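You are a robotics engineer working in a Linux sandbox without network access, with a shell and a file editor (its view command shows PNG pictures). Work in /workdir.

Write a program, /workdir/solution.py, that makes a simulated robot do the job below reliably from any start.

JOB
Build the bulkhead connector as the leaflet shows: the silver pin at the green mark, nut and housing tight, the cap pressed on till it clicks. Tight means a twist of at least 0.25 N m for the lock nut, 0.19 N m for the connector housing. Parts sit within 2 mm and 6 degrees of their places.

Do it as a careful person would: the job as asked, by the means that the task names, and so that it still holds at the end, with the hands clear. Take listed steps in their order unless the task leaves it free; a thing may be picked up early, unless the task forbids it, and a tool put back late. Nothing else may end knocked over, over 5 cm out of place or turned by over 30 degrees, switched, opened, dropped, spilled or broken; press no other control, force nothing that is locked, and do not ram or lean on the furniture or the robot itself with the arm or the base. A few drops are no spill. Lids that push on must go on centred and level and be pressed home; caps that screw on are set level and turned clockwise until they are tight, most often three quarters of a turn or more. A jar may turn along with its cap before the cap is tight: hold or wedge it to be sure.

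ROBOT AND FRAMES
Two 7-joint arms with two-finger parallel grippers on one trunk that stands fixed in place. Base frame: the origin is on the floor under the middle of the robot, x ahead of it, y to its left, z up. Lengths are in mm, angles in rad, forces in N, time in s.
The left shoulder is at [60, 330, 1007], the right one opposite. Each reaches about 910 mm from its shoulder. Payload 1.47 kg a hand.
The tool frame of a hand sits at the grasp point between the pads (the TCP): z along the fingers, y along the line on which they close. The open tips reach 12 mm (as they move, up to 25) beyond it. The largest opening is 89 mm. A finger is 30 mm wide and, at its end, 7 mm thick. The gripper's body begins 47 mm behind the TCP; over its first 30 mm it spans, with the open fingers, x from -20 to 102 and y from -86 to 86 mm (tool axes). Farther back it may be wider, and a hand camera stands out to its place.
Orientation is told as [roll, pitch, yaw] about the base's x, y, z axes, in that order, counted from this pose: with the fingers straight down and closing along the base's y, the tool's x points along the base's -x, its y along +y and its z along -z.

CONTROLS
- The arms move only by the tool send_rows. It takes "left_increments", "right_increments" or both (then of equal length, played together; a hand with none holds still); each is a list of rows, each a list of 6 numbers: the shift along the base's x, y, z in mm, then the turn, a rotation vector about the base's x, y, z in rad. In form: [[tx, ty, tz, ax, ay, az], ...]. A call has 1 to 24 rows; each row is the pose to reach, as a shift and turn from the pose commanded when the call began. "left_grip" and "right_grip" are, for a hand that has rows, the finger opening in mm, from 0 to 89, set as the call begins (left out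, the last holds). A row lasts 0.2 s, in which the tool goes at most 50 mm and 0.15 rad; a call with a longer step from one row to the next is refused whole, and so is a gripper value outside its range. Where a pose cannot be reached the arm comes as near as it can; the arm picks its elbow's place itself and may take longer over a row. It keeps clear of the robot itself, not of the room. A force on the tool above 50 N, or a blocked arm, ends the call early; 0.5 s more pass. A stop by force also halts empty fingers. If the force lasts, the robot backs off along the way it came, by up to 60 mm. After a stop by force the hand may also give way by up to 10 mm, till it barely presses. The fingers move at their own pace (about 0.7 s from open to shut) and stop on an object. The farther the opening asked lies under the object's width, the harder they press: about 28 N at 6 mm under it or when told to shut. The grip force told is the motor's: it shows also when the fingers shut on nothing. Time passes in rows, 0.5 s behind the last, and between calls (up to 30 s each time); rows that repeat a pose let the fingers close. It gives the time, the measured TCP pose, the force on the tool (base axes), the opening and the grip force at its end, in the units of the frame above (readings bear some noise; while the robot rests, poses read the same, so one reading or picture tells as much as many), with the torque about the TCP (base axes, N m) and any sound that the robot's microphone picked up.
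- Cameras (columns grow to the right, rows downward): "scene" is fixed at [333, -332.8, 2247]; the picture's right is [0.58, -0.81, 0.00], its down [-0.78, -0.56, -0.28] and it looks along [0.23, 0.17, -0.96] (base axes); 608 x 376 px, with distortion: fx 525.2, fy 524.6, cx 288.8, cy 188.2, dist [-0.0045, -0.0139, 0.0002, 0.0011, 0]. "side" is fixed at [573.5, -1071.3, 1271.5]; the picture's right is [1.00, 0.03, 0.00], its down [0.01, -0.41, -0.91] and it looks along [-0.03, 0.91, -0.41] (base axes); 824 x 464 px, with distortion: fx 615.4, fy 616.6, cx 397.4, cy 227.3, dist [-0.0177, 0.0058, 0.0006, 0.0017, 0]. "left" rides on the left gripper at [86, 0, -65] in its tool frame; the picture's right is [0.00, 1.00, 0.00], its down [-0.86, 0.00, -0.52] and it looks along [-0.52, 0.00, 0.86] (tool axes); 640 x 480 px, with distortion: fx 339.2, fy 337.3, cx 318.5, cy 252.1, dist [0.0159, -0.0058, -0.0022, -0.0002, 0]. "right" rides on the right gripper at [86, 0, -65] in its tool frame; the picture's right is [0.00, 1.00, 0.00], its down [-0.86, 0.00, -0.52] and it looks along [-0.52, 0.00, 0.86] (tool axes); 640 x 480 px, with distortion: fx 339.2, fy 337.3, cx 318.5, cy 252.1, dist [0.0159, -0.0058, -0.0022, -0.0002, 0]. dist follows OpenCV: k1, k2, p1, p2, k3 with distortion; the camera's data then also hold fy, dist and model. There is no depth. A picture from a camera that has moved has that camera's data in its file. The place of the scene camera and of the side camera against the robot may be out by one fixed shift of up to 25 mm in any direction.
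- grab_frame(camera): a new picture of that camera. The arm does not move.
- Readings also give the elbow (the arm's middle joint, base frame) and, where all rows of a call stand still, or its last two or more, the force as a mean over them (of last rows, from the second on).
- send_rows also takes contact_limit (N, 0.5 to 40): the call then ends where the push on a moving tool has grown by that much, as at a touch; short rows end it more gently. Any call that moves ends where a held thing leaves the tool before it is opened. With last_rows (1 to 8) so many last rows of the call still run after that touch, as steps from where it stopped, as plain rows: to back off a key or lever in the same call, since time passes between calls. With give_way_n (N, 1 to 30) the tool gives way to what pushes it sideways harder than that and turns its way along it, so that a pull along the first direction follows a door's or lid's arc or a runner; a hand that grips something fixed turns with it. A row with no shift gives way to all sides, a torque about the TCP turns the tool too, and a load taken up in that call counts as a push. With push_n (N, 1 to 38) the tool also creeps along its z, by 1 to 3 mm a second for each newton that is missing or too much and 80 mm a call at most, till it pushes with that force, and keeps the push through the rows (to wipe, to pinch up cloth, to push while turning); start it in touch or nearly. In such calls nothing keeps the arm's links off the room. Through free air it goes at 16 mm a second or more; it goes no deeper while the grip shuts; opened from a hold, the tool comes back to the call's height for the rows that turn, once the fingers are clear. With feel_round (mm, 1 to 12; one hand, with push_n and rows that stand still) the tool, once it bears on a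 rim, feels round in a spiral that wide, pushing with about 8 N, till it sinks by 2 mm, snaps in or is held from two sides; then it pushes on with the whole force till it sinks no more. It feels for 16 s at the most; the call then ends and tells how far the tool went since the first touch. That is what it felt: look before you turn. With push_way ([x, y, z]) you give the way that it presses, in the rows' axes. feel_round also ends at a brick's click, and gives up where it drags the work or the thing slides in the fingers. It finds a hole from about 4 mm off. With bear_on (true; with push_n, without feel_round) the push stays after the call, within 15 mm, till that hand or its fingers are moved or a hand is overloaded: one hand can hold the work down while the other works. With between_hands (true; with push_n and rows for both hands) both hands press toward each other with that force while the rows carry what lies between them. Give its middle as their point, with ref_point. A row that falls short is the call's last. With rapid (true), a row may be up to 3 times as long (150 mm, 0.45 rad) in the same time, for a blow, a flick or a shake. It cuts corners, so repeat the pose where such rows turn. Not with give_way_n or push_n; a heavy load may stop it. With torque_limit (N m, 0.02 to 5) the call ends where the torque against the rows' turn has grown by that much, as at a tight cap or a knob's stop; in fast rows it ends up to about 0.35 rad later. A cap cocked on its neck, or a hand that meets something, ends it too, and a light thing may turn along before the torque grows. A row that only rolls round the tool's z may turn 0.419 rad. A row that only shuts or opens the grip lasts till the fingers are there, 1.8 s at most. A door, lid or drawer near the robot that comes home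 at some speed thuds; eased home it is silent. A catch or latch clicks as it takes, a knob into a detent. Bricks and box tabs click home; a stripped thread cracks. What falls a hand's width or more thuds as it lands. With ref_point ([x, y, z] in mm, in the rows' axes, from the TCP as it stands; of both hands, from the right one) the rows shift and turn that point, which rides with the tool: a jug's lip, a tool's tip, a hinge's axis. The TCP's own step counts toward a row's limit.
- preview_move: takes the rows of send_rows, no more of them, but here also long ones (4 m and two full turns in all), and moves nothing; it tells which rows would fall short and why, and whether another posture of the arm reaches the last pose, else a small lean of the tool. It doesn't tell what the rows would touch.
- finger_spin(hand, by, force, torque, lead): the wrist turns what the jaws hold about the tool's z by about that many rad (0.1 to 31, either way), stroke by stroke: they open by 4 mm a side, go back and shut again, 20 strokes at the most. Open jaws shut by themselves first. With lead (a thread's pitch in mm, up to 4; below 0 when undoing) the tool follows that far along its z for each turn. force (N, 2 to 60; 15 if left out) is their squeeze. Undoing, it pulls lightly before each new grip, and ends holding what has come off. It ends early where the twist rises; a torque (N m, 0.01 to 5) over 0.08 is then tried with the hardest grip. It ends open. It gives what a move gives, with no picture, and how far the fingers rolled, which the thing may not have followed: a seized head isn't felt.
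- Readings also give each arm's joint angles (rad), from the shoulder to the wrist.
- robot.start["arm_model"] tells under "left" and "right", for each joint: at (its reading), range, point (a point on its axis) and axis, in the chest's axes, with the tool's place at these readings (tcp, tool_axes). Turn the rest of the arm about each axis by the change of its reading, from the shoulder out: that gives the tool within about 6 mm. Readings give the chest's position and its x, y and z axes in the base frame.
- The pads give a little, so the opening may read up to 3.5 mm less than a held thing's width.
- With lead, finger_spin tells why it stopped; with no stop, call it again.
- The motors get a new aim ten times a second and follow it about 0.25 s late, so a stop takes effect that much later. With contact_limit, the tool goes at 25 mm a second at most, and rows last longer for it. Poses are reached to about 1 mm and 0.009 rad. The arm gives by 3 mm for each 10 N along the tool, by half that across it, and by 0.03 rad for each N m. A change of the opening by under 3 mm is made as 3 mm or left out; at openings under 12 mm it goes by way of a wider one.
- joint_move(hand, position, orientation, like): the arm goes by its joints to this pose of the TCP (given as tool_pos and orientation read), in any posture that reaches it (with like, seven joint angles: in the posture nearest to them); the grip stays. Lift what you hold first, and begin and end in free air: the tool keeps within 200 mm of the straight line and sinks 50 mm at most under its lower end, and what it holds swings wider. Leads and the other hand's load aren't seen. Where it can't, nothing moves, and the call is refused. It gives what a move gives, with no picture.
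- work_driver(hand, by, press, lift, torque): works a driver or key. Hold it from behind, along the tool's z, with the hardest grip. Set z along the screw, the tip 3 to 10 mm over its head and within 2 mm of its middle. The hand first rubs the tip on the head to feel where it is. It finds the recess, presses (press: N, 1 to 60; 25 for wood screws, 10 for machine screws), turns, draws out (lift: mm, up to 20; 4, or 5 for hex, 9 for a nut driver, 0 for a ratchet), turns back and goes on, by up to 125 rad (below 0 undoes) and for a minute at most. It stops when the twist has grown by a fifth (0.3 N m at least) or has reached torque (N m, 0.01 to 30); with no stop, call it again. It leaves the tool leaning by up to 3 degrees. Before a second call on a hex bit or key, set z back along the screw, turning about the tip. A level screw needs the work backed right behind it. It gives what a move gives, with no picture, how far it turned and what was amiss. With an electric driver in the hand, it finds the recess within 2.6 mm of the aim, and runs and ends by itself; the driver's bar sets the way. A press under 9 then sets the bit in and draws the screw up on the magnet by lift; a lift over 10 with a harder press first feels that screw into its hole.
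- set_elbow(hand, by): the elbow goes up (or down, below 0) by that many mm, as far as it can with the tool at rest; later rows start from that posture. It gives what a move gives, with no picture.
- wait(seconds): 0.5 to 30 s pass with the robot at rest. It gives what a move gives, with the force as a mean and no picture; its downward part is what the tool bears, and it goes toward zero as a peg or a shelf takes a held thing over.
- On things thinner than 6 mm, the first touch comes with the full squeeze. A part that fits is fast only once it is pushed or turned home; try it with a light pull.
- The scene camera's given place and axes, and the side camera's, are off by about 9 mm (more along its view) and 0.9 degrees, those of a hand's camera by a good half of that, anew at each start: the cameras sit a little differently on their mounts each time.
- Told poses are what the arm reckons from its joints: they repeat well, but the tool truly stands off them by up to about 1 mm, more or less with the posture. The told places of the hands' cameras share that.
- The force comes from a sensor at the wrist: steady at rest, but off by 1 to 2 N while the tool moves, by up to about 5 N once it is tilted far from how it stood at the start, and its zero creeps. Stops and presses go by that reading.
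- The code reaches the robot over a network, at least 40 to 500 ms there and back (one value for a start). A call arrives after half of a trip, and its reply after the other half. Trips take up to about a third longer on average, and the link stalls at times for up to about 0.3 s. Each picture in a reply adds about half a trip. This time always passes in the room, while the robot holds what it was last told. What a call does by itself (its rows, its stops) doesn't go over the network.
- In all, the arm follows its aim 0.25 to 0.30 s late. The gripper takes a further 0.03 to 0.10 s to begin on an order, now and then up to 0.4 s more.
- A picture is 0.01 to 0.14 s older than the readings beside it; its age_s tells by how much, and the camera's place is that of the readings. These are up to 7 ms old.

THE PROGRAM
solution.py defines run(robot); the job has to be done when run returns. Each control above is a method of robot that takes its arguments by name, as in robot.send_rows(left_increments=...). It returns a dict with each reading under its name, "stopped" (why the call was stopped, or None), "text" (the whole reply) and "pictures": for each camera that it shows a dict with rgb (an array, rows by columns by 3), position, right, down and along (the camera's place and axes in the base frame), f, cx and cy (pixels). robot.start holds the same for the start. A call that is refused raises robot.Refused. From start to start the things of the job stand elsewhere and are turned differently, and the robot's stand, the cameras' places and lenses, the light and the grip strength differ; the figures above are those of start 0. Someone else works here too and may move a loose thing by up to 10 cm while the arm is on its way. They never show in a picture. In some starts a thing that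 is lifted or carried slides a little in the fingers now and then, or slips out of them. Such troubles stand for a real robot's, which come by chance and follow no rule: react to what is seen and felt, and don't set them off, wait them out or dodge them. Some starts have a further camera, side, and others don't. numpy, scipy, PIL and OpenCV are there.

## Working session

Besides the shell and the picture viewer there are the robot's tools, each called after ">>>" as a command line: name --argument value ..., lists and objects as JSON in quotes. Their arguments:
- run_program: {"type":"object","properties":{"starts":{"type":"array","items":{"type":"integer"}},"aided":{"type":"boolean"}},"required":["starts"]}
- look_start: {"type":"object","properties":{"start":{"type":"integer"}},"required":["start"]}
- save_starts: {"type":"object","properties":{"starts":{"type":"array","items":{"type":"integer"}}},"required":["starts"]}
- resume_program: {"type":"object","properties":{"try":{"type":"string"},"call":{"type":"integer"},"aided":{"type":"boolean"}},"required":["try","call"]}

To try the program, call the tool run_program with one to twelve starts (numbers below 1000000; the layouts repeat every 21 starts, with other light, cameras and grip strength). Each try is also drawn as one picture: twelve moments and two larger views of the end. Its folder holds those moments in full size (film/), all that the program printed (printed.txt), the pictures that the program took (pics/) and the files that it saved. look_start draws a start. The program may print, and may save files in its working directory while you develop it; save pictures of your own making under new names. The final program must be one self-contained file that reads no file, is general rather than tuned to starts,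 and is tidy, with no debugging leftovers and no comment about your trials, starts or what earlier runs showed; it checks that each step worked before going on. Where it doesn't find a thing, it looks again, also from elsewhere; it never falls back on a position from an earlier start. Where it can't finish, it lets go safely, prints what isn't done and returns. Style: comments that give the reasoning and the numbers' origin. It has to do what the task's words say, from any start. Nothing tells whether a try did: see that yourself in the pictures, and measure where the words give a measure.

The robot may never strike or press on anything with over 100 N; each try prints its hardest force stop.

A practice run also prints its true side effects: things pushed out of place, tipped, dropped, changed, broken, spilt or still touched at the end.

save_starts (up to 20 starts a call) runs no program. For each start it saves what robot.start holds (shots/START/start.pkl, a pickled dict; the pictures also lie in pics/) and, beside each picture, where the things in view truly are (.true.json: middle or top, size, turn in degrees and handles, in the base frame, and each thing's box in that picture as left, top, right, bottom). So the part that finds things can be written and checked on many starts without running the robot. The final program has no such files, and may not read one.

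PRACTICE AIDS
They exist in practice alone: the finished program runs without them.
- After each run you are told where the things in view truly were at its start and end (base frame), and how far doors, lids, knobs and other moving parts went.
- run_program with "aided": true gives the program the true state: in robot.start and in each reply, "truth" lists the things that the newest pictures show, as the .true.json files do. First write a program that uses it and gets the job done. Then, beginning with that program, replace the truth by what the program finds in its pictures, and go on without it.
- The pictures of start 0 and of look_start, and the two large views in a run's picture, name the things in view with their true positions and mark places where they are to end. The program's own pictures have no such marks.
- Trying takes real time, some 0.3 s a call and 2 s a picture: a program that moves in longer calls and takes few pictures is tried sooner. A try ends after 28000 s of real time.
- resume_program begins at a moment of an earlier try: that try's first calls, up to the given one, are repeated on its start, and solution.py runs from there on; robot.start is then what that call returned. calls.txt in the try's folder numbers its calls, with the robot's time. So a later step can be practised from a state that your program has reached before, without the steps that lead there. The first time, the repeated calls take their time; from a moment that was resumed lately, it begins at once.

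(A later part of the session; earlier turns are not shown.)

```bash
cd /workdir && cat src/i_job.py src/j_run.py
```

```text
# ---------------------------------------------------------------------------------------------
# The job
# ---------------------------------------------------------------------------------------------

CENTRE = Pose(np.zeros(3))  # the seat of a part that needs no turning, in the shell's frame
HOVER = 12.0  # a part is checked this far above the connector
RELAY = 60.0  # the cost of laying a part on its side again: more than that of any way to stand it up
# Where to try when a part does not go in: along the heading (the direction that the fingers do
# not centre), across it, and turned (degrees).
NUDGES = [(0, 0, 0), (1, 0, 0), (-1, 0, 0), (0, 0, 3), (0, 0, -3), (0, 0.9, 0), (0, -0.9, 0), (2, 0, 0), (-2, 0, 0)]
# A pin that has swung in the fingers misses by much more. Only on the rack is there room to feel that far.
RACK_NUDGES = [(along, 0, 0) for along in sorted(span(-12.5, 12.5, 2.5), key=abs)]


class Job:
    def __init__(self, robot):
        self.bench = Bench(robot)
        self.core = Pose(np.zeros(3), spin(KEY))  # the lower insert's axis and green mark in the shell's frame
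        self.proud = 0.0  # how far above its rest the gasket has been felt

    def fitter(self):
        """The arm that inspects, presses and turns. The arms disagree by up to 2 mm, so one does it all."""
        return self.bench.nearer_arm(self.bench.shell.at)

    # Taking and setting down

    def take(self, grasp):
        arm, part, pose, bench = grasp.arm, grasp.part, grasp.source, self.bench
        over = part.top(pose) - (pose @ grasp.hold).apply(hand_points(grasp.opening))[:, 2].min()
        bench.travel(arm, (pose @ grasp.hold).shifted((over + 22) * UP), grasp.opening)
        if part not in bench.fallen:
            pose = bench.resight(part, arm.look())
        if pose is None:
            raise Missed(f"the {part.name} is not where it was")
        goal = pose @ grasp.hold
        arm.glide(goal.shifted((over + 6) * UP))
        if part is GASKET or part in PINS and pose.tilt > ON_ITS_SIDE:
            # So thin a thing is squeezed out again unless the fingertips bear on what it lies on.
            arm.lower(goal.shifted(-3 * UP), 4, step=1)
            arm.follow([arm.tool.shifted(-UP)] * 2)
        else:
            arm.lower(goal, 5, step=2.5)
        if arm.tool.at[2] > goal.at[2] + (5 if part in bench.fallen else 3):
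            raise Missed(f"the fingers touched something on their way to the {part.name}")
        arm.grip(part.width - part.squeeze)
        if part is SEAL:  # rubber takes a moment to settle between the pads
            arm.follow([arm.tool] * 3)
        # The pads give by up to 3.5 mm, and they may have caught a pin by its collar.
        widest = (2 * part.radius if part in PINS else part.width) + 3
        if not (arm.gripping and part.width - 5.5 <= arm.opening <= widest):
            arm.grip(grasp.opening)
            raise Missed(f"the fingers did not close on the {part.name}")
        held = arm.tool.inverse() @ pose
        held.at[1] = grasp.hold.inverse().at[1]  # the fingers have pushed it into their middle
        arm.held = part, held
        del bench.lying[part]
        return pose

    def check_in_hand(self, arm, view):
        """Measure how the part sits in the fingers now; it may have slid between the pads."""
        part, held = arm.held
        if part in PINS:  # the camera sees a pin nearly end on, and it mirrors what is around it
            return
        # The soft seal is an oval while it is held.
        squash = Pose(np.zeros(3), np.diag([1, min((arm.opening + 0.8) / part.width, 1) if part is SEAL else 1, 1]))
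        believed, frame = view.tool @ squash @ held, spin(view.tool.yaw)
        pivot = held.inverse().apply([0, 0, tip_reach(part.width) - 4])
        loose = 4 if part is GASKET else 0.3  # held by its wall, it can sag and swing
        slack = (2, 0.2, 2, loose, 1.5, 2 if part.period else loose)
        slides = [nudged(believed, np.array([x, 0, z, 0, pitch, 0]), frame, pivot)
                  for x, z, pitch in lattice(span(-9, 9, 1.5), span(-max(part.slide, 10), 5, 1.5), span(-12, 12, 4))]
        slid = best_pose(view, part.shape, [believed] + slides, width=0.9)
        (pose, support), (other, more) = (fit([view], part.shape, start, slack, frame, pivot, reaches=(3, 2, 1.5))
                                          for start in (believed, slid))
        if more > support + 0.08:
            pose, support = other, more
        seen = view.tool.inverse() @ pose
        seen = Pose(seen.at, rot(rotvec(seen.axes)))
        # One picture is good to about 3 mm in depth and 4 degrees; within that the grip is the better guide.
        if support > 0.3 and (part is GASKET or seen.distance_to(held) > 3.5 or seen.angle_to(held) > 4.5):
            arm.held = part, seen

    def feel_in(self, arm, goal, within, nudges):
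        """Lower the held part onto a pose, trying beside it if it stops more than so far above."""
        part, held = arm.held
        for along, across, turn in nudges:
            if turn and not part.period:
                continue
            tool = Pose(goal.at + spin(arm.tool.yaw) @ [along, across, 0], spin(turn) @ goal.axes) @ held.inverse()
            arm.rise(3 * bool(along or across or turn))
            arm.glide(Pose(np.r_[tool.at[:2], arm.tool.at[2]], tool.axes))
            arm.lower(tool, 6)
            self.bench.check_hold(arm)
            if arm.tool.at[2] < tool.at[2] + within:
                arm.grip(part.width + 10)
                arm.held = None
                return True
        return False

    def insert(self, arm, seat):
        """Bring the held part to its seat (in the shell's frame, at bench height). True if it went in."""
        part, bench = arm.held[0], self.bench

        def hovering():
            return (bench.shell @ seat).shifted((bench.built + HOVER + part.slide) * UP) @ arm.held[1].inverse()

        for _ in range(1 if part in PINS else 2):  # each miss swings a pin further round in the fingers
            bench.travel(arm, hovering())
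            for _ in range(3):
                view = arm.look()
                self.check_in_hand(arm, view)
                bench.anchor(view, arm)
                if arm.tool.distance_to(hovering()) < 3 and arm.tool.angle_to(hovering()) < 2.5:
                    break
                bench.travel(arm, hovering())
            fingers = arm.held[1].inverse().apply(hand_points(round(arm.opening)))[:, 2].min()
            low = max(part.rest - 1.5, part.floor - fingers)
            if self.feel_in(arm, (bench.shell @ seat).shifted(low * UP), 3 if part in PINS else 4, NUDGES):
                return True
        return False

    def set_down(self, arm, pose):
        """Put the held part down on the mat, or stand a pin in the rack."""
        part, bench = arm.held[0], self.bench
        racked = part in PINS and pose.at[2] > BENCH + 2 and pose.tilt < 1
        bench.travel(arm, pose.shifted((45 if racked else 20) * UP) @ arm.held[1].inverse())
        if not racked:
            self.feel_in(arm, pose.shifted(-6 * UP), np.inf, NUDGES[:1])
        elif not self.feel_in(arm, pose.shifted(9 * UP), 6, RACK_NUDGES):
            self.let_go(arm)
        bench.lying[part] = pose

    def let_go(self, arm):
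        """Put the held part on a free spot of the mat, just as it hangs."""
        part, pose = arm.held[0], arm.tool @ arm.held[1]
        self.set_down(arm, part.resting(self.bench.free_spots(part, pose.at)[0], pose.axes))

    def drag(self, part):
        """Draw a part that cannot be gripped out into the open. True if there was a way to try it."""
        bench, source = self.bench, self.bench.lying[part]
        ways = drags(bench.arms, part, source, bench.blocks(but=part)) if source.tilt > ON_ITS_SIDE else ()
        drag = min(ways, key=lambda way: way.cost, default=None)
        if drag:
            arm, start = drag.arm, source @ drag.hold
            bench.travel(arm, start.shifted(20 * UP), 0)
            arm.lower(start.shifted(-4 * UP), 3, step=1)
            shift = drag.target.at - source.at
            arm.follow([arm.tool.shifted(share * shift) for share in span(0, 1, 0.05)], push_n=5, push_way=[0, 0, -1])
            arm.rise(70)
        return bool(drag)

    def stopovers(self, part, source):
        """Poses in which to put a part down, the most useful first: cost, pose, step it may be turned by."""
        bench = self.bench
        spots = list(enumerate(bench.free_spots(part, source.at)))
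        balance = np.degrees(np.arctan2(part.radius, part.height / 2))  # tilted less, it rocks onto its base

        def tilted(tilt):
            return rot(np.radians(tilt - source.tilt) * level(heading_of(source.axes[:, 2]) + 90)) @ source.axes

        if source.tilt > ON_ITS_HEAD:  # first onto its side, well out, where the hand can lean far
            axes = rot([0, np.radians(90 + (90 - balance) / 3), 0]) @ spin(180)
            for rank, spot in enumerate(bench.free_spots(part, np.r_[760, source.at[1:]])):
                yield rank / 5, part.resting(spot, axes), 1
            yield RELAY, part.resting(spots[0][1], source.axes), 1
            return
        if part not in PINS:
            for share, (rank, spot) in itertools.product((0, 0.45, 0.75) if source.tilt > ON_ITS_SIDE else (0,), spots):
                yield 10 + 43 * share + rank / 5, part.resting(spot, tilted(share * balance)), 1
        elif source.tilt < ON_ITS_SIDE or lies_flat(source):
            for slot in bench.free_slots():
                yield 10, Pose(slot, tilted(0)), 1
        if source.tilt > ON_ITS_SIDE:  # it may have to be laid another way round before it can be stood up
            for (rank, spot), heading in itertools.product(spots, range(0, 360, 30)):
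                axes = spin(heading - heading_of(source.axes[:, 2])) @ tilted(90)
                yield RELAY + 2 * rank, part.resting(spot, axes), 360

    def way_home(self, grasps, part, seat):
        """The best of these grasps for putting a part on the connector, or None."""
        if part in PINS:  # the pin must be well in its hole before the fingers come down to the others
            grasps = [grasp for grasp in grasps if grasp.lowest > part.floor - part.mouth + 8]
        goal = (self.bench.shell @ seat).shifted(max(part.rest, part.floor - part.bite) * UP)
        return easiest(grasps, goal, part.period, self.bench.blocks(but=part, connector=False))

    def cost_onward(self, part, pose, seat):
        """What it will cost to go on from a stopover."""
        bench, blocks = self.bench, self.bench.blocks(but=part)
        if pose.tilt < ON_ITS_SIDE and part in bench.fallen:
            return 0
        grasps = clear_grasps(bench.arms, part, pose, blocks)
        if pose.tilt < ON_ITS_SIDE:
            home = self.way_home(grasps, part, seat)
            return min(home.cost if home else np.inf, 15 + grasps[0].cost if grasps else np.inf)
        handy = [grasp for grasp in grasps if grasp.source is pose and grasp.cost < 7]
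        stands = itertools.takewhile(lambda stop: stop[0] < RELAY, self.stopovers(part, pose))
        way = next(filter(None, (easiest(handy, stand, 1, blocks) for _, stand, _ in stands)), None)
        if way is None and part in PINS:
            way = self.way_home(handy, part, seat)
        return way.cost if way else 100  # laid in the open, it can at least be taken again

    def plan(self, part, seat, failed):
        """A grasp and True for the way to the connector, or else one that leaves the part better placed."""
        bench, source, blocks = self.bench, self.bench.lying[part], self.bench.blocks(but=part)
        grasps, fallen = clear_grasps(bench.arms, part, source, blocks, failed), part in bench.fallen
        best = direct = self.way_home(grasps, part, seat) if not fallen or part in PINS and lies_flat(source) else None
        least = best.cost + 20 * fallen if best else np.inf  # a fallen pin is better stood in the rack first
        for cost, pose, period in self.stopovers(part, source):
            grasp = easiest(grasps, pose, period, blocks) if cost < least else None
            if grasp and cost + grasp.cost < least:
                cost += grasp.cost + self.cost_onward(part, grasp.target, seat)
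                if cost < least:
                    best, least = grasp, cost
        return best, best is direct

    def mount(self, part, seat):
        """Fetch a part and put it on the connector. Gives the arm that did it."""
        bench, failed, trust = self.bench, [], True
        for _ in range(15):
            grasp, home = self.plan(part, seat, failed)
            if grasp is None:  # one that seemed to stand may in truth be propped on something
                if not ((self.drag(part) or trust) and bench.seek(part, bench.lying[part].at, trust=False)):
                    raise Stuck(f"there is no clear way to take the {part.name}")
                trust = False
                continue
            arm, trust, done = grasp.arm, True, False
            try:
                source = self.take(grasp)
                done = home and self.insert(arm, Pose(seat.at, bench.shell.axes.T @ grasp.target.axes))
                if not done:
                    self.set_down(arm, source if home else grasp.target)
            except Missed as trouble:
                print(f"{trouble}; looking again")
                trust = not failed
                failed.append(grasp.source @ grasp.hold)
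            last = arm.tool.at
            at_connector = np.hypot(*(last - bench.shell.at)[:2]) < 60
            if at_connector:
                bench.built = max(bench.built, part.rest + part.height)
            if done:
                return arm
            arm.rise(70)
            if not bench.seek(part, last, trust):
                if at_connector:  # it may have dropped into its place; the step's own check will tell
                    return arm
                raise Stuck(f"the {part.name} is lost")
        raise Stuck(f"the {part.name} could not be fitted")

    def inspect(self, part, seat):
        """Where a part really sits on the connector, in the shell's frame, or None if it is not there."""
        bench = self.bench
        view = bench.look_at(bench.shell.at + (part.rest + part.height) * UP, 160, self.fitter, lean=20)
        bench.anchor(view, self.fitter)
        expected = (bench.shell @ seat).shifted(part.rest * UP)
        if part in (GASKET, NUT, RING):  # what they sit on stands out above them
            view = view.without(bench.shell.apply(circle(24, bench.built)[:, :3]))
        heights = span(-9 if part is NUT else 0, 30, 1.5)
        pose = best_pose(view, part.shape, [expected.shifted(up * UP) for up in heights])
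        pose, support = fit([view], part.shape, pose, (0.4, 0.4, 4, 2, 2, 3 if part.period else 0.01))
        if part is HOUSING:  # its outline is lost against the flange, which has the same green
            support = painted(view, pose.apply(face_points(part)), part.paint)
        return bench.shell.inverse() @ pose if support > 0.45 else None

    def upright(self, heading, tips, opening):
        """The tool straight down over the connector, its fingertips at this height."""
        place = self.bench.shell.at + (tips + tip_reach(opening)) * UP
        return Pose(place, hand_axes(self.fitter.outward(place) + heading, 0))

    def press(self, part, force, heading=0.0):
        """Press a part down with the fingertips. Gives how far it still stands above its rest."""
        bench, arm, opening = self.bench, self.fitter, part.spread
        top = part.rest + max(high for _, outer, _, high in part.shape.tubes if outer > opening / 2)
        bench.travel(arm, self.upright(heading, bench.built + 30, opening), opening)
        arm.lower(self.upright(heading, top - 2, opening), 5, step=2.5)
        arm.follow([arm.tool] * 8, push_n=force)
        above = arm.tool.at[2] - self.upright(heading, top, opening).at[2]
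        # The arm's aim has sunk by 0.7 mm a newton. Spread fingers open, lest they take the part along.
        arm.glide(arm.tool.shifted((bench.built + 20 - top + 0.7 * force) * UP), opening=1.15 * opening)
        return above

    def tighten(self, part, tips, needed):
        """Screw a part down, fingertips at this height, until it bears the needed twist. Gives the turns."""
        bench, arm = self.bench, self.fitter
        opening, stroke = part.width + 14, 2 * ROLL - 20
        start = self.upright(ROLL, tips, part.width)
        bench.travel(arm, start.shifted((bench.built + 30 - tips) * UP), opening)
        arm.glide(start.shifted((part.rest + part.height + 5 - tips) * UP))
        if not arm.lower(start, 6, step=4):
            raise Stuck(f"the fingers cannot get round the {part.name}")
        for strokes in range(12):  # it takes four turns at most, that is seven strokes
            zero, peak, angle = arm.twist, 0.0, 0.0
            arm.grip(part.width - 12)
            while angle < stroke - 5 and peak < 1.2 * needed:
                # Rows of 0.1 rad: the twist then overshoots no further than the pads would slip anyway.
                rows = [Pose(arm.tool.at - THREAD * turn / 360 * UP, spin(-turn) @ arm.tool.axes)
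                        for turn in span(0, stroke - angle, 5.7)[1:]]
                if not arm.follow(rows, torque_limit=0.22):
                    peak = self.bear(arm, 1.55 * needed + zero) - zero
                angle = start.yaw - arm.tool.yaw
            arm.grip(opening)
            if peak >= 1.2 * needed:
                arm.rise(bench.built + 14 - tips)
                return (strokes * stroke + angle) / 360
            # The part has drawn the hand aside, so the first move misses by that much. A grip off
            # the middle would lever the shell out of its pocket.
            arm.glide(start)
            arm.glide(start)
        raise Stuck(f"the {part.name} does not get tight")

    def bear(self, arm, twist):
        """Turn on in small steps, reading the twist at rest, until it reaches this. Gives the highest."""
        peak = -np.inf
        for _ in range(10):
            arm.follow([Pose(arm.tool.at, spin(-1.7) @ arm.tool.axes)] * 3)
            peak = max(peak, arm.twist)
            if peak > twist:
                break
        return peak

    def fit_part(self, part, seat=CENTRE):
        """Mount a part and see that it sits. One that has fallen off again is fetched once more."""
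        for _ in range(2):
            self.mount(part, seat)
            sits = self.bed_gasket() if part is GASKET else self.settle(part, seat)
            if sits:
                return sits
            if not self.bench.seek(part, self.bench.shell.at):
                break
        raise Stuck(f"the {part.name} does not sit in its place")

    def settle(self, part, seat):
        """Where a part sits, or None if it does not; one that seems to hang too high is pressed home."""
        felt_home = False
        for heading in (0, 90, 45, None):
            pose = self.inspect(part, seat)
            if pose and (felt_home or pose.at[2] < part.rest + 2.5 and pose.tilt < 7):
                return pose
            felt_home = heading is not None and self.press(part, 10, heading) < 1.5
        return None

    def bed_gasket(self):
        """It tends to hang on the barrel's thread, so it is pressed down all round. True once it lies flat."""
        heights = [np.inf]
        for heading in (90, 0, 45, -45, 90, 0):
            heights.append(self.press(GASKET, 10, heading))
            self.proud = max(heights[-2:])
            if self.proud < 2.5:  # fingertips that miss it land 4 mm lower, on the flange
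                return self.proud > -2 or self.inspect(GASKET, CENTRE) is not None
        return False

    # The steps of the leaflet

    def gasket(self):
        self.fit_part(GASKET)

    def screw_down(self, part, tips, needed, home):
        """Tighten a threaded part, and see that it has run all the way down."""
        travel = THREAD * self.tighten(part, tips, needed)
        self.bench.built = max(self.bench.built - travel, home + part.height, 45)
        if part.rest - travel > home + 1:
            raise Stuck(f"the {part.name} has jammed on its thread")

    def nut(self):
        for _ in range(3):
            pose = self.fit_part(NUT)
            if pose.at[2] > NUT.rest - 3.5 or self.press(NUT, 5) > -4:
                # The fingertips must keep above the gasket, or its drag would pass for tightness.
                return self.screw_down(NUT, 31 + max(self.proud, 0), 0.25, 28)
            # Its faces look alike, but upside down it falls past the thread.
            self.bench.lying[NUT] = NUT.upended(self.bench.shell.shifted(28 * UP))
            self.bench.fallen.add(NUT)
        raise Stuck("the lock nut does not catch its thread")

    def lower_insert(self):
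        pose = self.fit_part(LOWER, self.core)
        self.core = Pose(np.r_[pose.at[:2], 0], spin(pose.yaw))

    def hole(self, number):
        """A hole of the lower insert in the shell's frame; number 0 is at the green mark."""
        return self.core @ Pose(PITCH_CIRCLE * level(60 * number), spin(60 * number))

    def read_holes(self, arm, pins):
        """What stands in each hole, seen from above; if not so many pins, it looks again otherwise."""
        bench = self.bench
        for turn, lean in ((0, 28), (50, 28), (-50, 22)):
            view = bench.look_at(bench.shell.at + EARTH.mouth * UP, 150, arm, turn, lean)
            bench.anchor(view, arm)
            found = [pin_in(view, (bench.shell @ self.hole(number)).apply(EARTH.mouth * UP)) for number in range(6)]
            if found[0] == EARTH.name and found.count(None) == 6 - pins:
                break
        return found

    def pins(self):
        bench, found = self.bench, [None] * 6
        for count, pin in enumerate(PINS, 1):
            for _ in range(3):
                # The holes nearest the robot come first, where they hide least from the camera.
                number = next(number for number in (0, 5, 4, 3, 1, 2) if not found[number])
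                now = self.read_holes(self.mount(pin, self.hole(number)), count)
                if now[0] == EARTH.name and now.count(None) == 6 - count:
                    found = now
                    break
                if pin is EARTH and pin.name in now:  # in the wrong hole: it is drawn out again
                    bench.lying[pin] = (bench.shell @ self.hole(now.index(pin.name))).shifted(pin.rest * UP)
                    bench.built = pin.mouth
                elif not bench.seek(pin, bench.shell.at):
                    break
            if found.count(None) != 6 - count:
                raise Stuck(f"a {pin.name} is not in its hole")

    def seal(self):
        self.fit_part(SEAL, self.core)

    def upper_insert(self):
        self.fit_part(UPPER, self.core)

    def housing(self):
        self.fit_part(HOUSING)
        self.screw_down(HOUSING, 55, 0.19, 38)

    def ring(self):
        self.fit_part(RING)

    def cap(self):
        for arm in self.bench.arms:
            arm.heard_snap = False
        self.fit_part(CAP)
        for force in (20, 28, 36):
            self.press(CAP, force)
            if any(arm.heard_snap for arm in self.bench.arms):
                return
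        raise Stuck("the cap does not click")


def run(robot):
    job = Job(robot)
    steps = [("finding the parts", job.bench.survey), ("gasket", job.gasket), ("lock nut", job.nut),
             ("lower insert", job.lower_insert), ("pins", job.pins), ("seal disc", job.seal),
             ("upper insert", job.upper_insert), ("housing", job.housing), ("coding ring", job.ring),
             ("cap", job.cap)]
    try:
        while steps:
            steps[0][1]()
            steps.pop(0)
    except (Stuck, robot.Refused) as trouble:
        print(f"Stopped: {trouble}. Not done: {', '.join(name for name, _ in steps)}.")
    for arm in job.bench.arms:
        with contextlib.suppress(Stuck, Missed, robot.Refused):
            if arm.held:
                job.let_go(arm)
            elif arm.grip_force > 5:
                arm.grip(arm.opening + 12)
        with contextlib.suppress(robot.Refused):
            job.bench.park(arm)
```

```bash
cd /workdir && cat src/g_plan.py src/f_arm.py; cat dev/ex42.py; cat /tmp/e_gone_old.py | sed -n 55,105p
```

```text
# ---------------------------------------------------------------------------------------------
# Keeping clear of things, and choosing how to take them
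# ---------------------------------------------------------------------------------------------

ON_ITS_SIDE, ON_ITS_HEAD = 50.0, 170.0  # from these tilts on, a part is taken to lie so


def lies_flat(pose):
    """The tilt of a propped part is not seen well enough to aim its far end at a hole."""
    return abs(pose.tilt - 90) < 7


def block(pose, half_x, half_y, radius, top):
    """Something in the way: an upright box with rounded corners on the bench, as one row of numbers."""
    return np.r_[pose.at[:2], level(pose.yaw)[:2], half_x, half_y, radius, top]


def block_of(part, pose):
    axis = pose.axes[:, 2]
    return block(Pose(part.middle(pose), spin(heading_of(axis))), part.height / 2 * np.hypot(*axis[:2]), 0,
                 part.radius, part.top(pose))


def gaps(points, blocks):
    """For each point and block: how far the point lies beside it, and how far above its top."""
    x, y, cos, sin, half_x, half_y, radius, top = blocks.T
    dx, dy = points[:, :1] - x, points[:, 1:2] - y
    out_x, out_y = np.abs(dx * cos + dy * sin) - half_x, np.abs(dy * cos - dx * sin) - half_y
    return np.sqrt(np.maximum(out_x, 0) ** 2 + np.maximum(out_y, 0) ** 2) - radius, points[:, 2:] - top


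def clearance(points, blocks):
    beside, above = np.maximum(gaps(points, blocks), 0)
    return np.sqrt(np.min(beside ** 2 + above ** 2, initial=np.inf))


def lift_needed(points, blocks, margin):
    """How far these points must rise to pass over everything by the margin."""
    beside, above = gaps(points, blocks)
    return margin - np.min(above[beside < margin], initial=points[:, 2].min() - BENCH)


def filling(blocks):
    """Points all through the blocks."""
    grid = lattice(span(*BENCH_X, 4), span(*BENCH_Y, 4), [BENCH])
    beside, above = gaps(grid, blocks)
    heights = np.max(-above, axis=1, where=beside < 1, initial=-1)
    return np.vstack([grid[heights >= z] + z * UP for z in span(0, heights.max(), 8)])


@dataclass
class Grasp:
    """A way to hold a part, how awkward it is, and the pose in which the part is to arrive."""
    arm: Arm
    part: Part
    source: Pose  # the part as the fingers shut on it
    hold: Pose  # the tool in the part's frame
    gap: float  # between each open finger and the part
    cost: float
    target: Pose = None

    @property
    def opening(self):
        return round(self.part.width + 2 * self.gap)

    @property
    def lowest(self):
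        """How far the hand stays above the part's underside once that stands upright."""
        return self.hold.apply(hand_points(round(self.part.width)))[:, 2].min()

    def crowding(self, pose, blocks):
        """What it costs to have the open hand near other things. The fingertips may land on low ones."""
        hand = (pose @ self.hold).apply(hand_points(self.opening))
        low = hand[:, 2].min() + 3
        near = blocks[(blocks[:, -1] > low) & (np.linalg.norm(blocks[:, :2] - pose.at[:2], axis=1) < 350)]
        room = clearance(hand[hand[:, 2] < BENCH + 110], near)
        return (max(9 - room, 0) / 3) ** 2 if room > 1.5 and low > BENCH else np.inf


def pinching(part, place, cover, heading, lean):
    """The tool's pose when the fingers, shut on a part, reach down to this place.

    Leaning fingers reach lowest with one corner. That goes just behind the place, so that
    the pads cover about two thirds as much of what lies above it as upright ones would."""
    axes = hand_axes(heading, lean)
    behind = np.clip(0.35 * cover / np.tan(np.radians(lean)), -13, 13)
    corner = place - behind * level(heading)
    return Pose(corner - axes @ [-np.copysign(PAD, lean), 0, tip_reach(part.width)], axes)


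def end_holds(arm, part, source):
    """Ways to take a part that stands, if only roughly, on one end."""
    upright = source.tilt < 1
    downhill = 5 if upright else heading_of(source.axes.T @ -UP)
    for lean, turn in itertools.product((6, 12, 19, 25, 31, 38, 45, 52, 57), range(-180, 180, 10 if upright else 15)):
        heading = downhill + turn
        askew = source.tilt * np.sin(np.radians(turn))  # a propped part is best taken by its level diameter
        if abs(askew) > 25 or part is LOWER and upright and abs(wrap(heading, 180)) < 33:
            continue  # a pad that lands on or beside the key flat would turn it in the fingers
        if part is GASKET and lean < 19:
            continue  # only the corner of a finger fits into its curve
        # The gasket would fold if squeezed across, so it is pinched by its wall.
        for wall in (0,) if part is not GASKET else (arm.sign,) if upright else (1, -1):
            place = part.bite * UP + wall * part.face * level(heading + 90)
            hold = pinching(part, place, part.height - part.bite, heading, lean)
            yield Grasp(arm, part, source, hold, 0, ((lean - 19) / 11) ** 2 + (askew / 10) ** 2)


def head_holds(arm, part, source):
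    """Ways to take a part that lies upside down, from any side; each is along x in the part's own frame.

    To tip it onto its side the hand swings by nearly a right angle, so it starts with the camera low."""
    for turn, lean in itertools.product(range(0, 360, 10), (-38, -25, 19, 38)):
        hold = part.upended(Pose(np.zeros(3))) @ pinching(part, part.bite * UP, part.height - part.bite, 0, lean)
        yield Grasp(arm, part, source @ Pose(np.zeros(3), spin(turn)), hold, 0, 0)


def side_holds(arm, part, source):
    """Ways to take a part that lies on its side: across its axis, with the fingers down to below it."""
    axis = source.axes[:, 2]
    across = unit(np.cross(UP, axis))
    side = source.inverse() @ Pose(source.at, np.column_stack([axis, across, np.cross(axis, across)]))
    # A pin is taken beside its collar, best by the head, which the collar lifts off the mat.
    waists = (74, 29, 16) if part in PINS else (0.45 * part.height,)
    for (rank, along), heading, lean, skew in itertools.product(
            enumerate(waists), (0, 180), (-30, -19, 6, 19, 31, 38, 45, 52), (0, 25, -25, 45, -45)):
        cost = rank + ((lean - 10) / 30) ** 2 + (skew / 20) ** 2
        if part in PINS:  # pads that come at it askew swing it into line
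            swung = nudged(source, np.array([0, 0, 0, 0, 0, skew]), pivot=along * UP) if skew else source
            hold = side @ pinching(part, [along, 0, -part.width / 2], 0.75 * part.width, heading, lean)
            yield Grasp(arm, part, swung, hold, 16 * np.tan(np.radians(abs(skew))), cost)
        else:  # a thick part leaves room to lean the hand round its axis instead
            depth, rolled = 9 - abs(skew) / 9, Pose(np.zeros(3), rot([np.radians(0.6 * skew), 0, 0]))
            hold = side @ rolled @ pinching(part, [along, 0, -depth], 1.5 * depth, heading, lean)
            yield Grasp(arm, part, source, hold, 0, cost)


def strain(arm, tool):
    """What it costs to work at a pose: little with reach to spare and the wrist near its middle."""
    spare = min(arm.spare(tool), arm.spare(tool.shifted(70 * UP)))
    if spare < 1:
        return np.inf
    aside = wrap(tool.yaw - arm.outward(tool.at))
    return (aside / 70) ** 2 + (max(45 - spare, 0) / 15) ** 2 + max(14 - spare, 0)


def clear_grasps(arms, part, source, blocks, failed=()):
    """All ways to take a part as it lies without touching anything else; failed tool poses are shunned."""
    grasps = []
    holds = head_holds if source.tilt > ON_ITS_HEAD else side_holds if source.tilt > ON_ITS_SIDE else end_holds
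    for way in (way for arm in arms for way in holds(arm, part, source)):
        tool = way.source @ way.hold
        way.cost += strain(way.arm, tool)
        if way.cost == np.inf or way.gap and clearance(way.source.apply(part.skin), blocks) <= 0:
            continue
        way.cost += 3 * sum(tool.distance_to(bad) < 8 and tool.angle_to(bad) < 15 for bad in failed)
        for gap in (4.5,) if part is GASKET else (7.0, 4.0):
            grasp = replace(way, gap=way.gap + gap, cost=way.cost + (7 - gap) / 3)
            grasp.cost += grasp.crowding(grasp.source, blocks)
            grasps += [grasp] * bool(grasp.cost < np.inf)
    return sorted(grasps, key=lambda grasp: grasp.cost)


def drags(arms, part, source, blocks):
    """Ways to draw a part that lies in a tight spot out lengthwise, the shut fingertips on its back."""
    for way, veer in itertools.product((30, -30, 55, -55), (0, 20, -20)):
        along = np.sign(way) * level(heading_of(source.axes[:, 2]) + veer)
        path = [source.shifted(step * along) for step in span(0, abs(way), 15)]
        nose = np.array([pose.apply(part.height * (way > 0) * UP) for pose in path])
        if clearance(nose, blocks) <= 0 or not 530 < nose[-1, 0] < 850:
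            continue
        # Failing a place where it can be gripped, one with more room brings it nearer to that.
        cost = abs(way) / 30 + abs(veer) / 10 + (0 if clear_grasps(arms, part, path[-1], blocks) else
                                                 60 - min(clearance(nose[-1:], blocks), 50))
        for arm, share, heading, lean in itertools.product(arms, (0.1, 0.5, 0.9), range(-160, 161, 20), (8, 19, 35)):
            axes = hand_axes(heading, lean)
            back = source.apply(share * part.height * UP) + part.width / 2 * UP
            hold = source.inverse() @ Pose(back - axes @ [5 - PAD, 0, tip_reach(0)], axes)
            drag = Grasp(arm, part, source, hold, -part.width / 2, cost, path[-1])
            for pose in path:
                drag.cost += strain(arm, pose @ hold) / len(path)
                drag.cost += drag.crowding(pose, blocks) / len(path) if drag.cost < np.inf else 0
            if drag.cost < np.inf:
                yield drag


def easiest(grasps, target, period, blocks):
    """The grasp that best brings its part to a target, which may be turned by whole periods; or None."""
    best, least = None, np.inf
    for grasp in itertools.takewhile(lambda grasp: grasp.cost < least, grasps):
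        heading = (target @ grasp.hold).yaw
        for aside in (0, 40, -40, 75, -75, 110, -110) if period < 360 else (0,):
            turn = grasp.arm.outward(target.at) + aside - heading
            if period:
                turn -= wrap(turn, period)
            elif grasp.part in PINS:  # along or across the pitch circle, so that no miss ends in the next hole
                turn += wrap(target.yaw - heading - turn, 90)
            turned = Pose(target.at, spin(turn) @ target.axes)
            cost = grasp.cost + strain(grasp.arm, turned @ grasp.hold)
            cost += grasp.crowding(turned, blocks) if cost < least else 0
            if cost < least:
                best, least = replace(grasp, target=turned, cost=cost), cost
    return best


# ---------------------------------------------------------------------------------------------
# One arm
# ---------------------------------------------------------------------------------------------

class Stuck(Exception):
    """The job cannot go on."""


class Missed(Exception):
    """This attempt at a part has failed and the hand is empty: look again and start over."""


# Lengths taken from the robot's arm model: shoulder to elbow, elbow to wrist, the wrist's
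# sideways offset and from there to the TCP; the forearm's own axis is 12.75 degrees steeper.
UPPER_ARM, FOREARM, WRIST_OFFSET, HAND_LENGTH, FOREARM_BEND = 297.7, 351.2, 76.0, 246.0, 12.75
ROLL = 120.0  # the wrist rolls 150 degrees either way from pointing the camera outward
EASY_POSTURE = [0, 0.35, 0, 1.6, 0, 1.0, 0]  # elbow up, wrist in the middle of its ranges
READ_AXES = np.diag([-1.0, 1.0, -1.0])  # the tool's axes at the orientation reading 0, 0, 0


class Arm:
    def __init__(self, robot, side):
        self.robot, self.side = robot, side
        self.sign = 1 if side == "left" else -1
        self.shoulder = np.array([60.0, 330.0 * self.sign, 1007.0])
        # So far out that the upper arm leans forward as it does at work; through the upright it may flip.
        self.parking = Pose(np.array([650.0, 470.0 * self.sign, 980.0]), hand_axes(0, 10))
        self.mount = CAMERA
        self.held = None  # (part, its pose in the tool frame)
        self.heard_snap = False
        self._note(robot.start)

    def _note(self, reply):
        self.reply = reply
        axes = Rotation.from_euler("xyz", reply[self.side + "_orientation"]).as_matrix() @ READ_AXES
        self.tool = Pose(np.array(reply[self.side + "_tool_pos"], float), axes)
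        self.opening = reply[self.side + "_grip_width"]
        self.grip_force = reply[self.side + "_grip_force"]
        self.force = np.array(reply[self.side + "_ft_force"])
        self.twist = reply[self.side + "_moment"][2]  # positive while it resists a clockwise turn
        self.joints = reply[self.side + "_joint angles"]
        self.heard_snap |= "snap" in reply["text"]

    @property
    def gripping(self):
        """Whether something is between the fingers; quite shut, they show a force all the same."""
        return self.grip_force > 2 and self.opening > 2

    @property
    def flipped(self):
        """Shoulder or wrist have gone over into their mirror posture, in which they soon meet a stop."""
        return abs(self.joints[2]) > 1.5 or self.joints[5] < 0.05

    def outward(self, place):
        return heading_of(place - self.shoulder)

    def spare(self, tool):
        """The reach that is left at a pose in mm, or less than 0 if the pose is not to be used."""
        along = tool.axes[:, 2]
        offset = tool.at - HAND_LENGTH * along - self.shoulder
        wrist = offset - WRIST_OFFSET * unit(offset - (offset @ along) * along)
        reach = np.linalg.norm(wrist)
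        if not 250 < reach < UPPER_ARM + FOREARM or tool.at[1] * self.sign < -200:
            return -1.0
        # If the upper arm passes the upright, at 80 degrees in this triangle, the shoulder drifts round.
        rise = np.arcsin(wrist[2] / reach)
        if rise + np.arccos((UPPER_ARM ** 2 + reach ** 2 - FOREARM ** 2) / (2 * UPPER_ARM * reach)) > np.radians(80):
            return -1.0
        # If the hand comes in line with the forearm, the wrist flips over and loses its reach.
        bend = np.arccos((FOREARM ** 2 + reach ** 2 - UPPER_ARM ** 2) / (2 * FOREARM * reach))
        slope = rise - bend - np.radians(FOREARM_BEND)
        forearm = np.cos(slope) * level(heading_of(wrist)) + np.sin(slope) * UP
        if forearm @ along > np.cos(np.radians(20)) or along[2] > forearm[2] and tool.axes[2, 0] > 0:
            return -1.0
        if abs(wrap(tool.yaw - self.outward(tool.at))) > ROLL + 1 or abs(tool.yaw) > 165:
            return -1.0
        return UPPER_ARM + FOREARM - reach

    def outlook(self, place, distance, turn=0.0, lean=31.0):
        """A pose in reach from which the camera aims at a place, as near the turn and lean as may be."""
        for share, change in itertools.product((1, 0.75, 0.5), sorted(range(-24, 25, 3), key=abs)):
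            axes = hand_axes(self.outward(place) + share * turn, lean + change)
            tool = Pose(place - axes @ self.mount.apply(distance * UP), axes)
            if self.spare(tool) > 20:
                return tool
        return None

    def look(self):
        picture = self.robot.grab_frame(camera=self.side)["pictures"][self.side]
        return View(picture, self)

    def follow(self, poses, opening=None, **options):
        """Go through these poses, one a row. True unless a limit stopped the arm."""
        if opening is not None:
            options[self.side + "_grip"] = float(np.clip(opening, 0, WIDE_OPEN))
        start = self.tool
        for first in range(0, len(poses), 22):
            batch = poses[first:first + 22]
            options[self.side + "_increments"] = [
                np.r_[pose.at - start.at, rotvec(pose.axes @ start.axes.T)].tolist() for pose in batch]
            self._note(self.robot.send_rows(**options))
            if self.reply["stopped"]:
                return False
            start = batch[-1]
        return True

    def glide(self, *goals, opening=None):
        """Straight moves through free air that ease in and out, so that no corner is cut."""
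        poses, start = [], self.tool
        for goal in goals:
            turn = abs(goal.yaw - start.yaw) + np.degrees(np.linalg.norm(start.swing_to(goal)))
            # The middle row is 1.6 times the mean, and must stay under 50 mm and 0.15 rad.
            rows = int(max(start.distance_to(goal) / 28, turn / 4.8, 1.5 * np.cbrt(start.distance_to(goal)))) + 1
            poses += [start.toward(goal, (1 - np.cos(np.pi * row / rows)) / 2) for row in range(1, rows + 1)]
            start = goal
        return self.follow(poses + [start], opening) and self.tool.distance_to(start) < 6

    def lower(self, goal, limit, step=1.5):
        """Creep straight down onto a pose. True if it got there, False if it touched something."""
        heights = span(0, max(self.tool.at[2] - goal.at[2], 0.1), step)[-2::-1]
        return self.follow([goal.shifted(height * UP) for height in heights], contact_limit=limit)

    def rise(self, height):
        return self.glide(self.tool.shifted(height * UP))

    def grip(self, opening):
        self.follow([self.tool], opening)

    def unwind(self):
        """From high up, go to the parking place by the joints, which takes them away from their stops."""
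        orientation = Rotation.from_matrix(self.parking.axes @ READ_AXES).as_euler("xyz")
        for _ in range(2):
            try:
                return self._note(self.robot.joint_move(hand=self.side, position=self.parking.at.tolist(),
                                                        orientation=orientation.tolist(), like=EASY_POSTURE))
            except self.robot.Refused:  # folded up, the arm has more ways to choose from
                self.glide(self.parking.shifted(-210 * level(self.outward(self.parking.at))))
        self.glide(self.parking)
import sys; sys.path.insert(0,'/workdir/dev')
from ex41 import *
import off
src=open('/tmp/e_gone_old.py').read(); src=src[src.index('def find_fallen'):src.index('def right_way_up')].replace('def find_fallen','def old_ff'); exec(src,globals())
NM={**NAMES,EARTH:'earth pin',GOLD[0]:'contact pin'}
jobs=[]
for log in sorted(glob.glob('/workdir/runs/0[45]*/log.txt')):
    ks=[]; seen=0
    for l in open(log):
        if l.startswith('  look') and 'seek_fallen' in l: ks.append(int(l.split()[1][1:4]))
        if l.startswith('  SEEK'):
            part=next(p for p in LOOSE+PINS if l[7:].startswith(p.name))
            if len(ks)==4 and seen<3: jobs.append((log.split('/')[-2],ks[0]-1,part)); seen+=1
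            ks=[]
print(len(jobs),flush=True)
for run,k0,part in jobs[int(sys.argv[1])::2]:
    try: ev=evid(run,k0,part)
    except Exception as e: continue
    ts=[t for e in ev for t in e.view.r['truth'] if t['name']==NM[part]]
    def err(p): return min([np.linalg.norm(part.middle(p)-t['centre']) for t in ts],default=-1)
    t0=time.time(); a=old_ff(ev,part); t1=time.time(); b=find_fallen(ev,part)
    print(run,k0,part.name,'old %.2f %.0f new %.2f %.0f'%(a[0],err(a[1]),b[0],err(b[1])),'t %.0f %.0f'%(t1-t0,time.time()-t1),flush=True)
        image[[0, -1]] = image[:, [0, -1]] = 0  # what lies outside the picture tells nothing
        return self.view.sample(image, self.view.project(points))

    def outlined(self, points, tangents, blur=0.7):
        """From -1 to 1: how far the picture's edges run along these tangents rather than across."""
        along = unit(self.view.project(points + tangents) - self.view.project(points)) @ [1, 1j]
        return -np.real((self.read(self.grain, points, blur) @ [1, -1j]) * along ** 2).mean(axis=-1)


def find_fallen(evidence, part, near=None):
    """In how many views a part shows at its likeliest pose, and that pose; anywhere, or near a place.

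    A crowd of chance poses is improved by chance steps of shrinking size, keeping the best."""
    chance = np.random.default_rng(0)
    rims = [circle(radius, z) for *radii, low, high in part.shape.tubes for radius in radii if radius
            for z in (low, high)]
    rims = chance.permutation(np.vstack([*rims, *(() if part.period else part.shape.marks)]))[:120]
    skin, edge = (points - part.height / 2 * UP for points in (chance.permutation(part.skin)[:120], rims[:, :3]))
    places = (lattice(span(*BENCH_X, 5), span(*BENCH_Y, 5), BENCH + span(3, 63, 10)) if near is None
              else near + lattice(*[span(-45, 45, 3)] * 3))
    places = places[np.argsort(-sum(each.read(np.maximum(each.inside, 0), places) for each in evidence))[:300]]
    turns = Rotation.from_quat(chance.normal(size=(4000, 4)))
    middles = chance.choice(places, 4000) - turns.apply(chance.choice(skin, 4000))
    for spread in np.geomspace(10, 0.4, 30):
        axes = turns.as_matrix().transpose(0, 2, 1)
        walls, edges = middles[:, None] + skin @ axes, middles[:, None] + edge @ axes
        scores = -0.05 * np.maximum(BENCH - walls[..., 2].min(axis=1), 0)
        if near is not None:
            scores -= 0.05 * np.maximum(np.linalg.norm(middles - near, axis=1) - 30, 0)
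        for each in evidence:
            # While the steps are large, a miss must cost little, or thin parts would never be met.
            score = each.read(np.maximum(each.inside, -0.4 / spread), walls, 0.5 + spread / 4).mean(axis=1)
            if part in PINS:  # seen end on, it would fit into any speck
                score *= np.linalg.norm(np.cross(turns.apply(UP), unit(middles - each.view.camera.at)), axis=1)
            else:
                score += (1 + spread / 3) * each.outlined(edges, rims[:, 6:] @ axes, 0.5 + spread / 2)
            scores += score
        parents = np.tile(np.argsort(-scores)[:40], 12)
        steps = spread * chance.normal(size=(len(parents), 6)) * chance.uniform(size=(len(parents), 1))
        steps[:40] = 0
        middles = middles[parents] + steps[:, :3]
        turns = Rotation.from_rotvec(steps[:, 3:] / np.hypot(part.radius, part.height / 2)) * turns[parents]
    pose = Pose(middles[0] - turns[0].apply(part.height / 2 * UP), turns[0].as_matrix())
    return sum(each.read(each.inside, pose.apply(part.skin)).mean()
               + (part not in PINS) * each.outlined(pose.apply(rims[:, :3]), rims[:, 6:] @ pose.axes.T)
               for each in evidence), pose


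def right_way_up(evidence, part, pose):
    """Of a pose and its reverse, the one with the green mark, the relief, the collar or the wide end in place."""
    _, radius, low, high = max(part.shape.tubes, key=lambda tube: tube[1])
```

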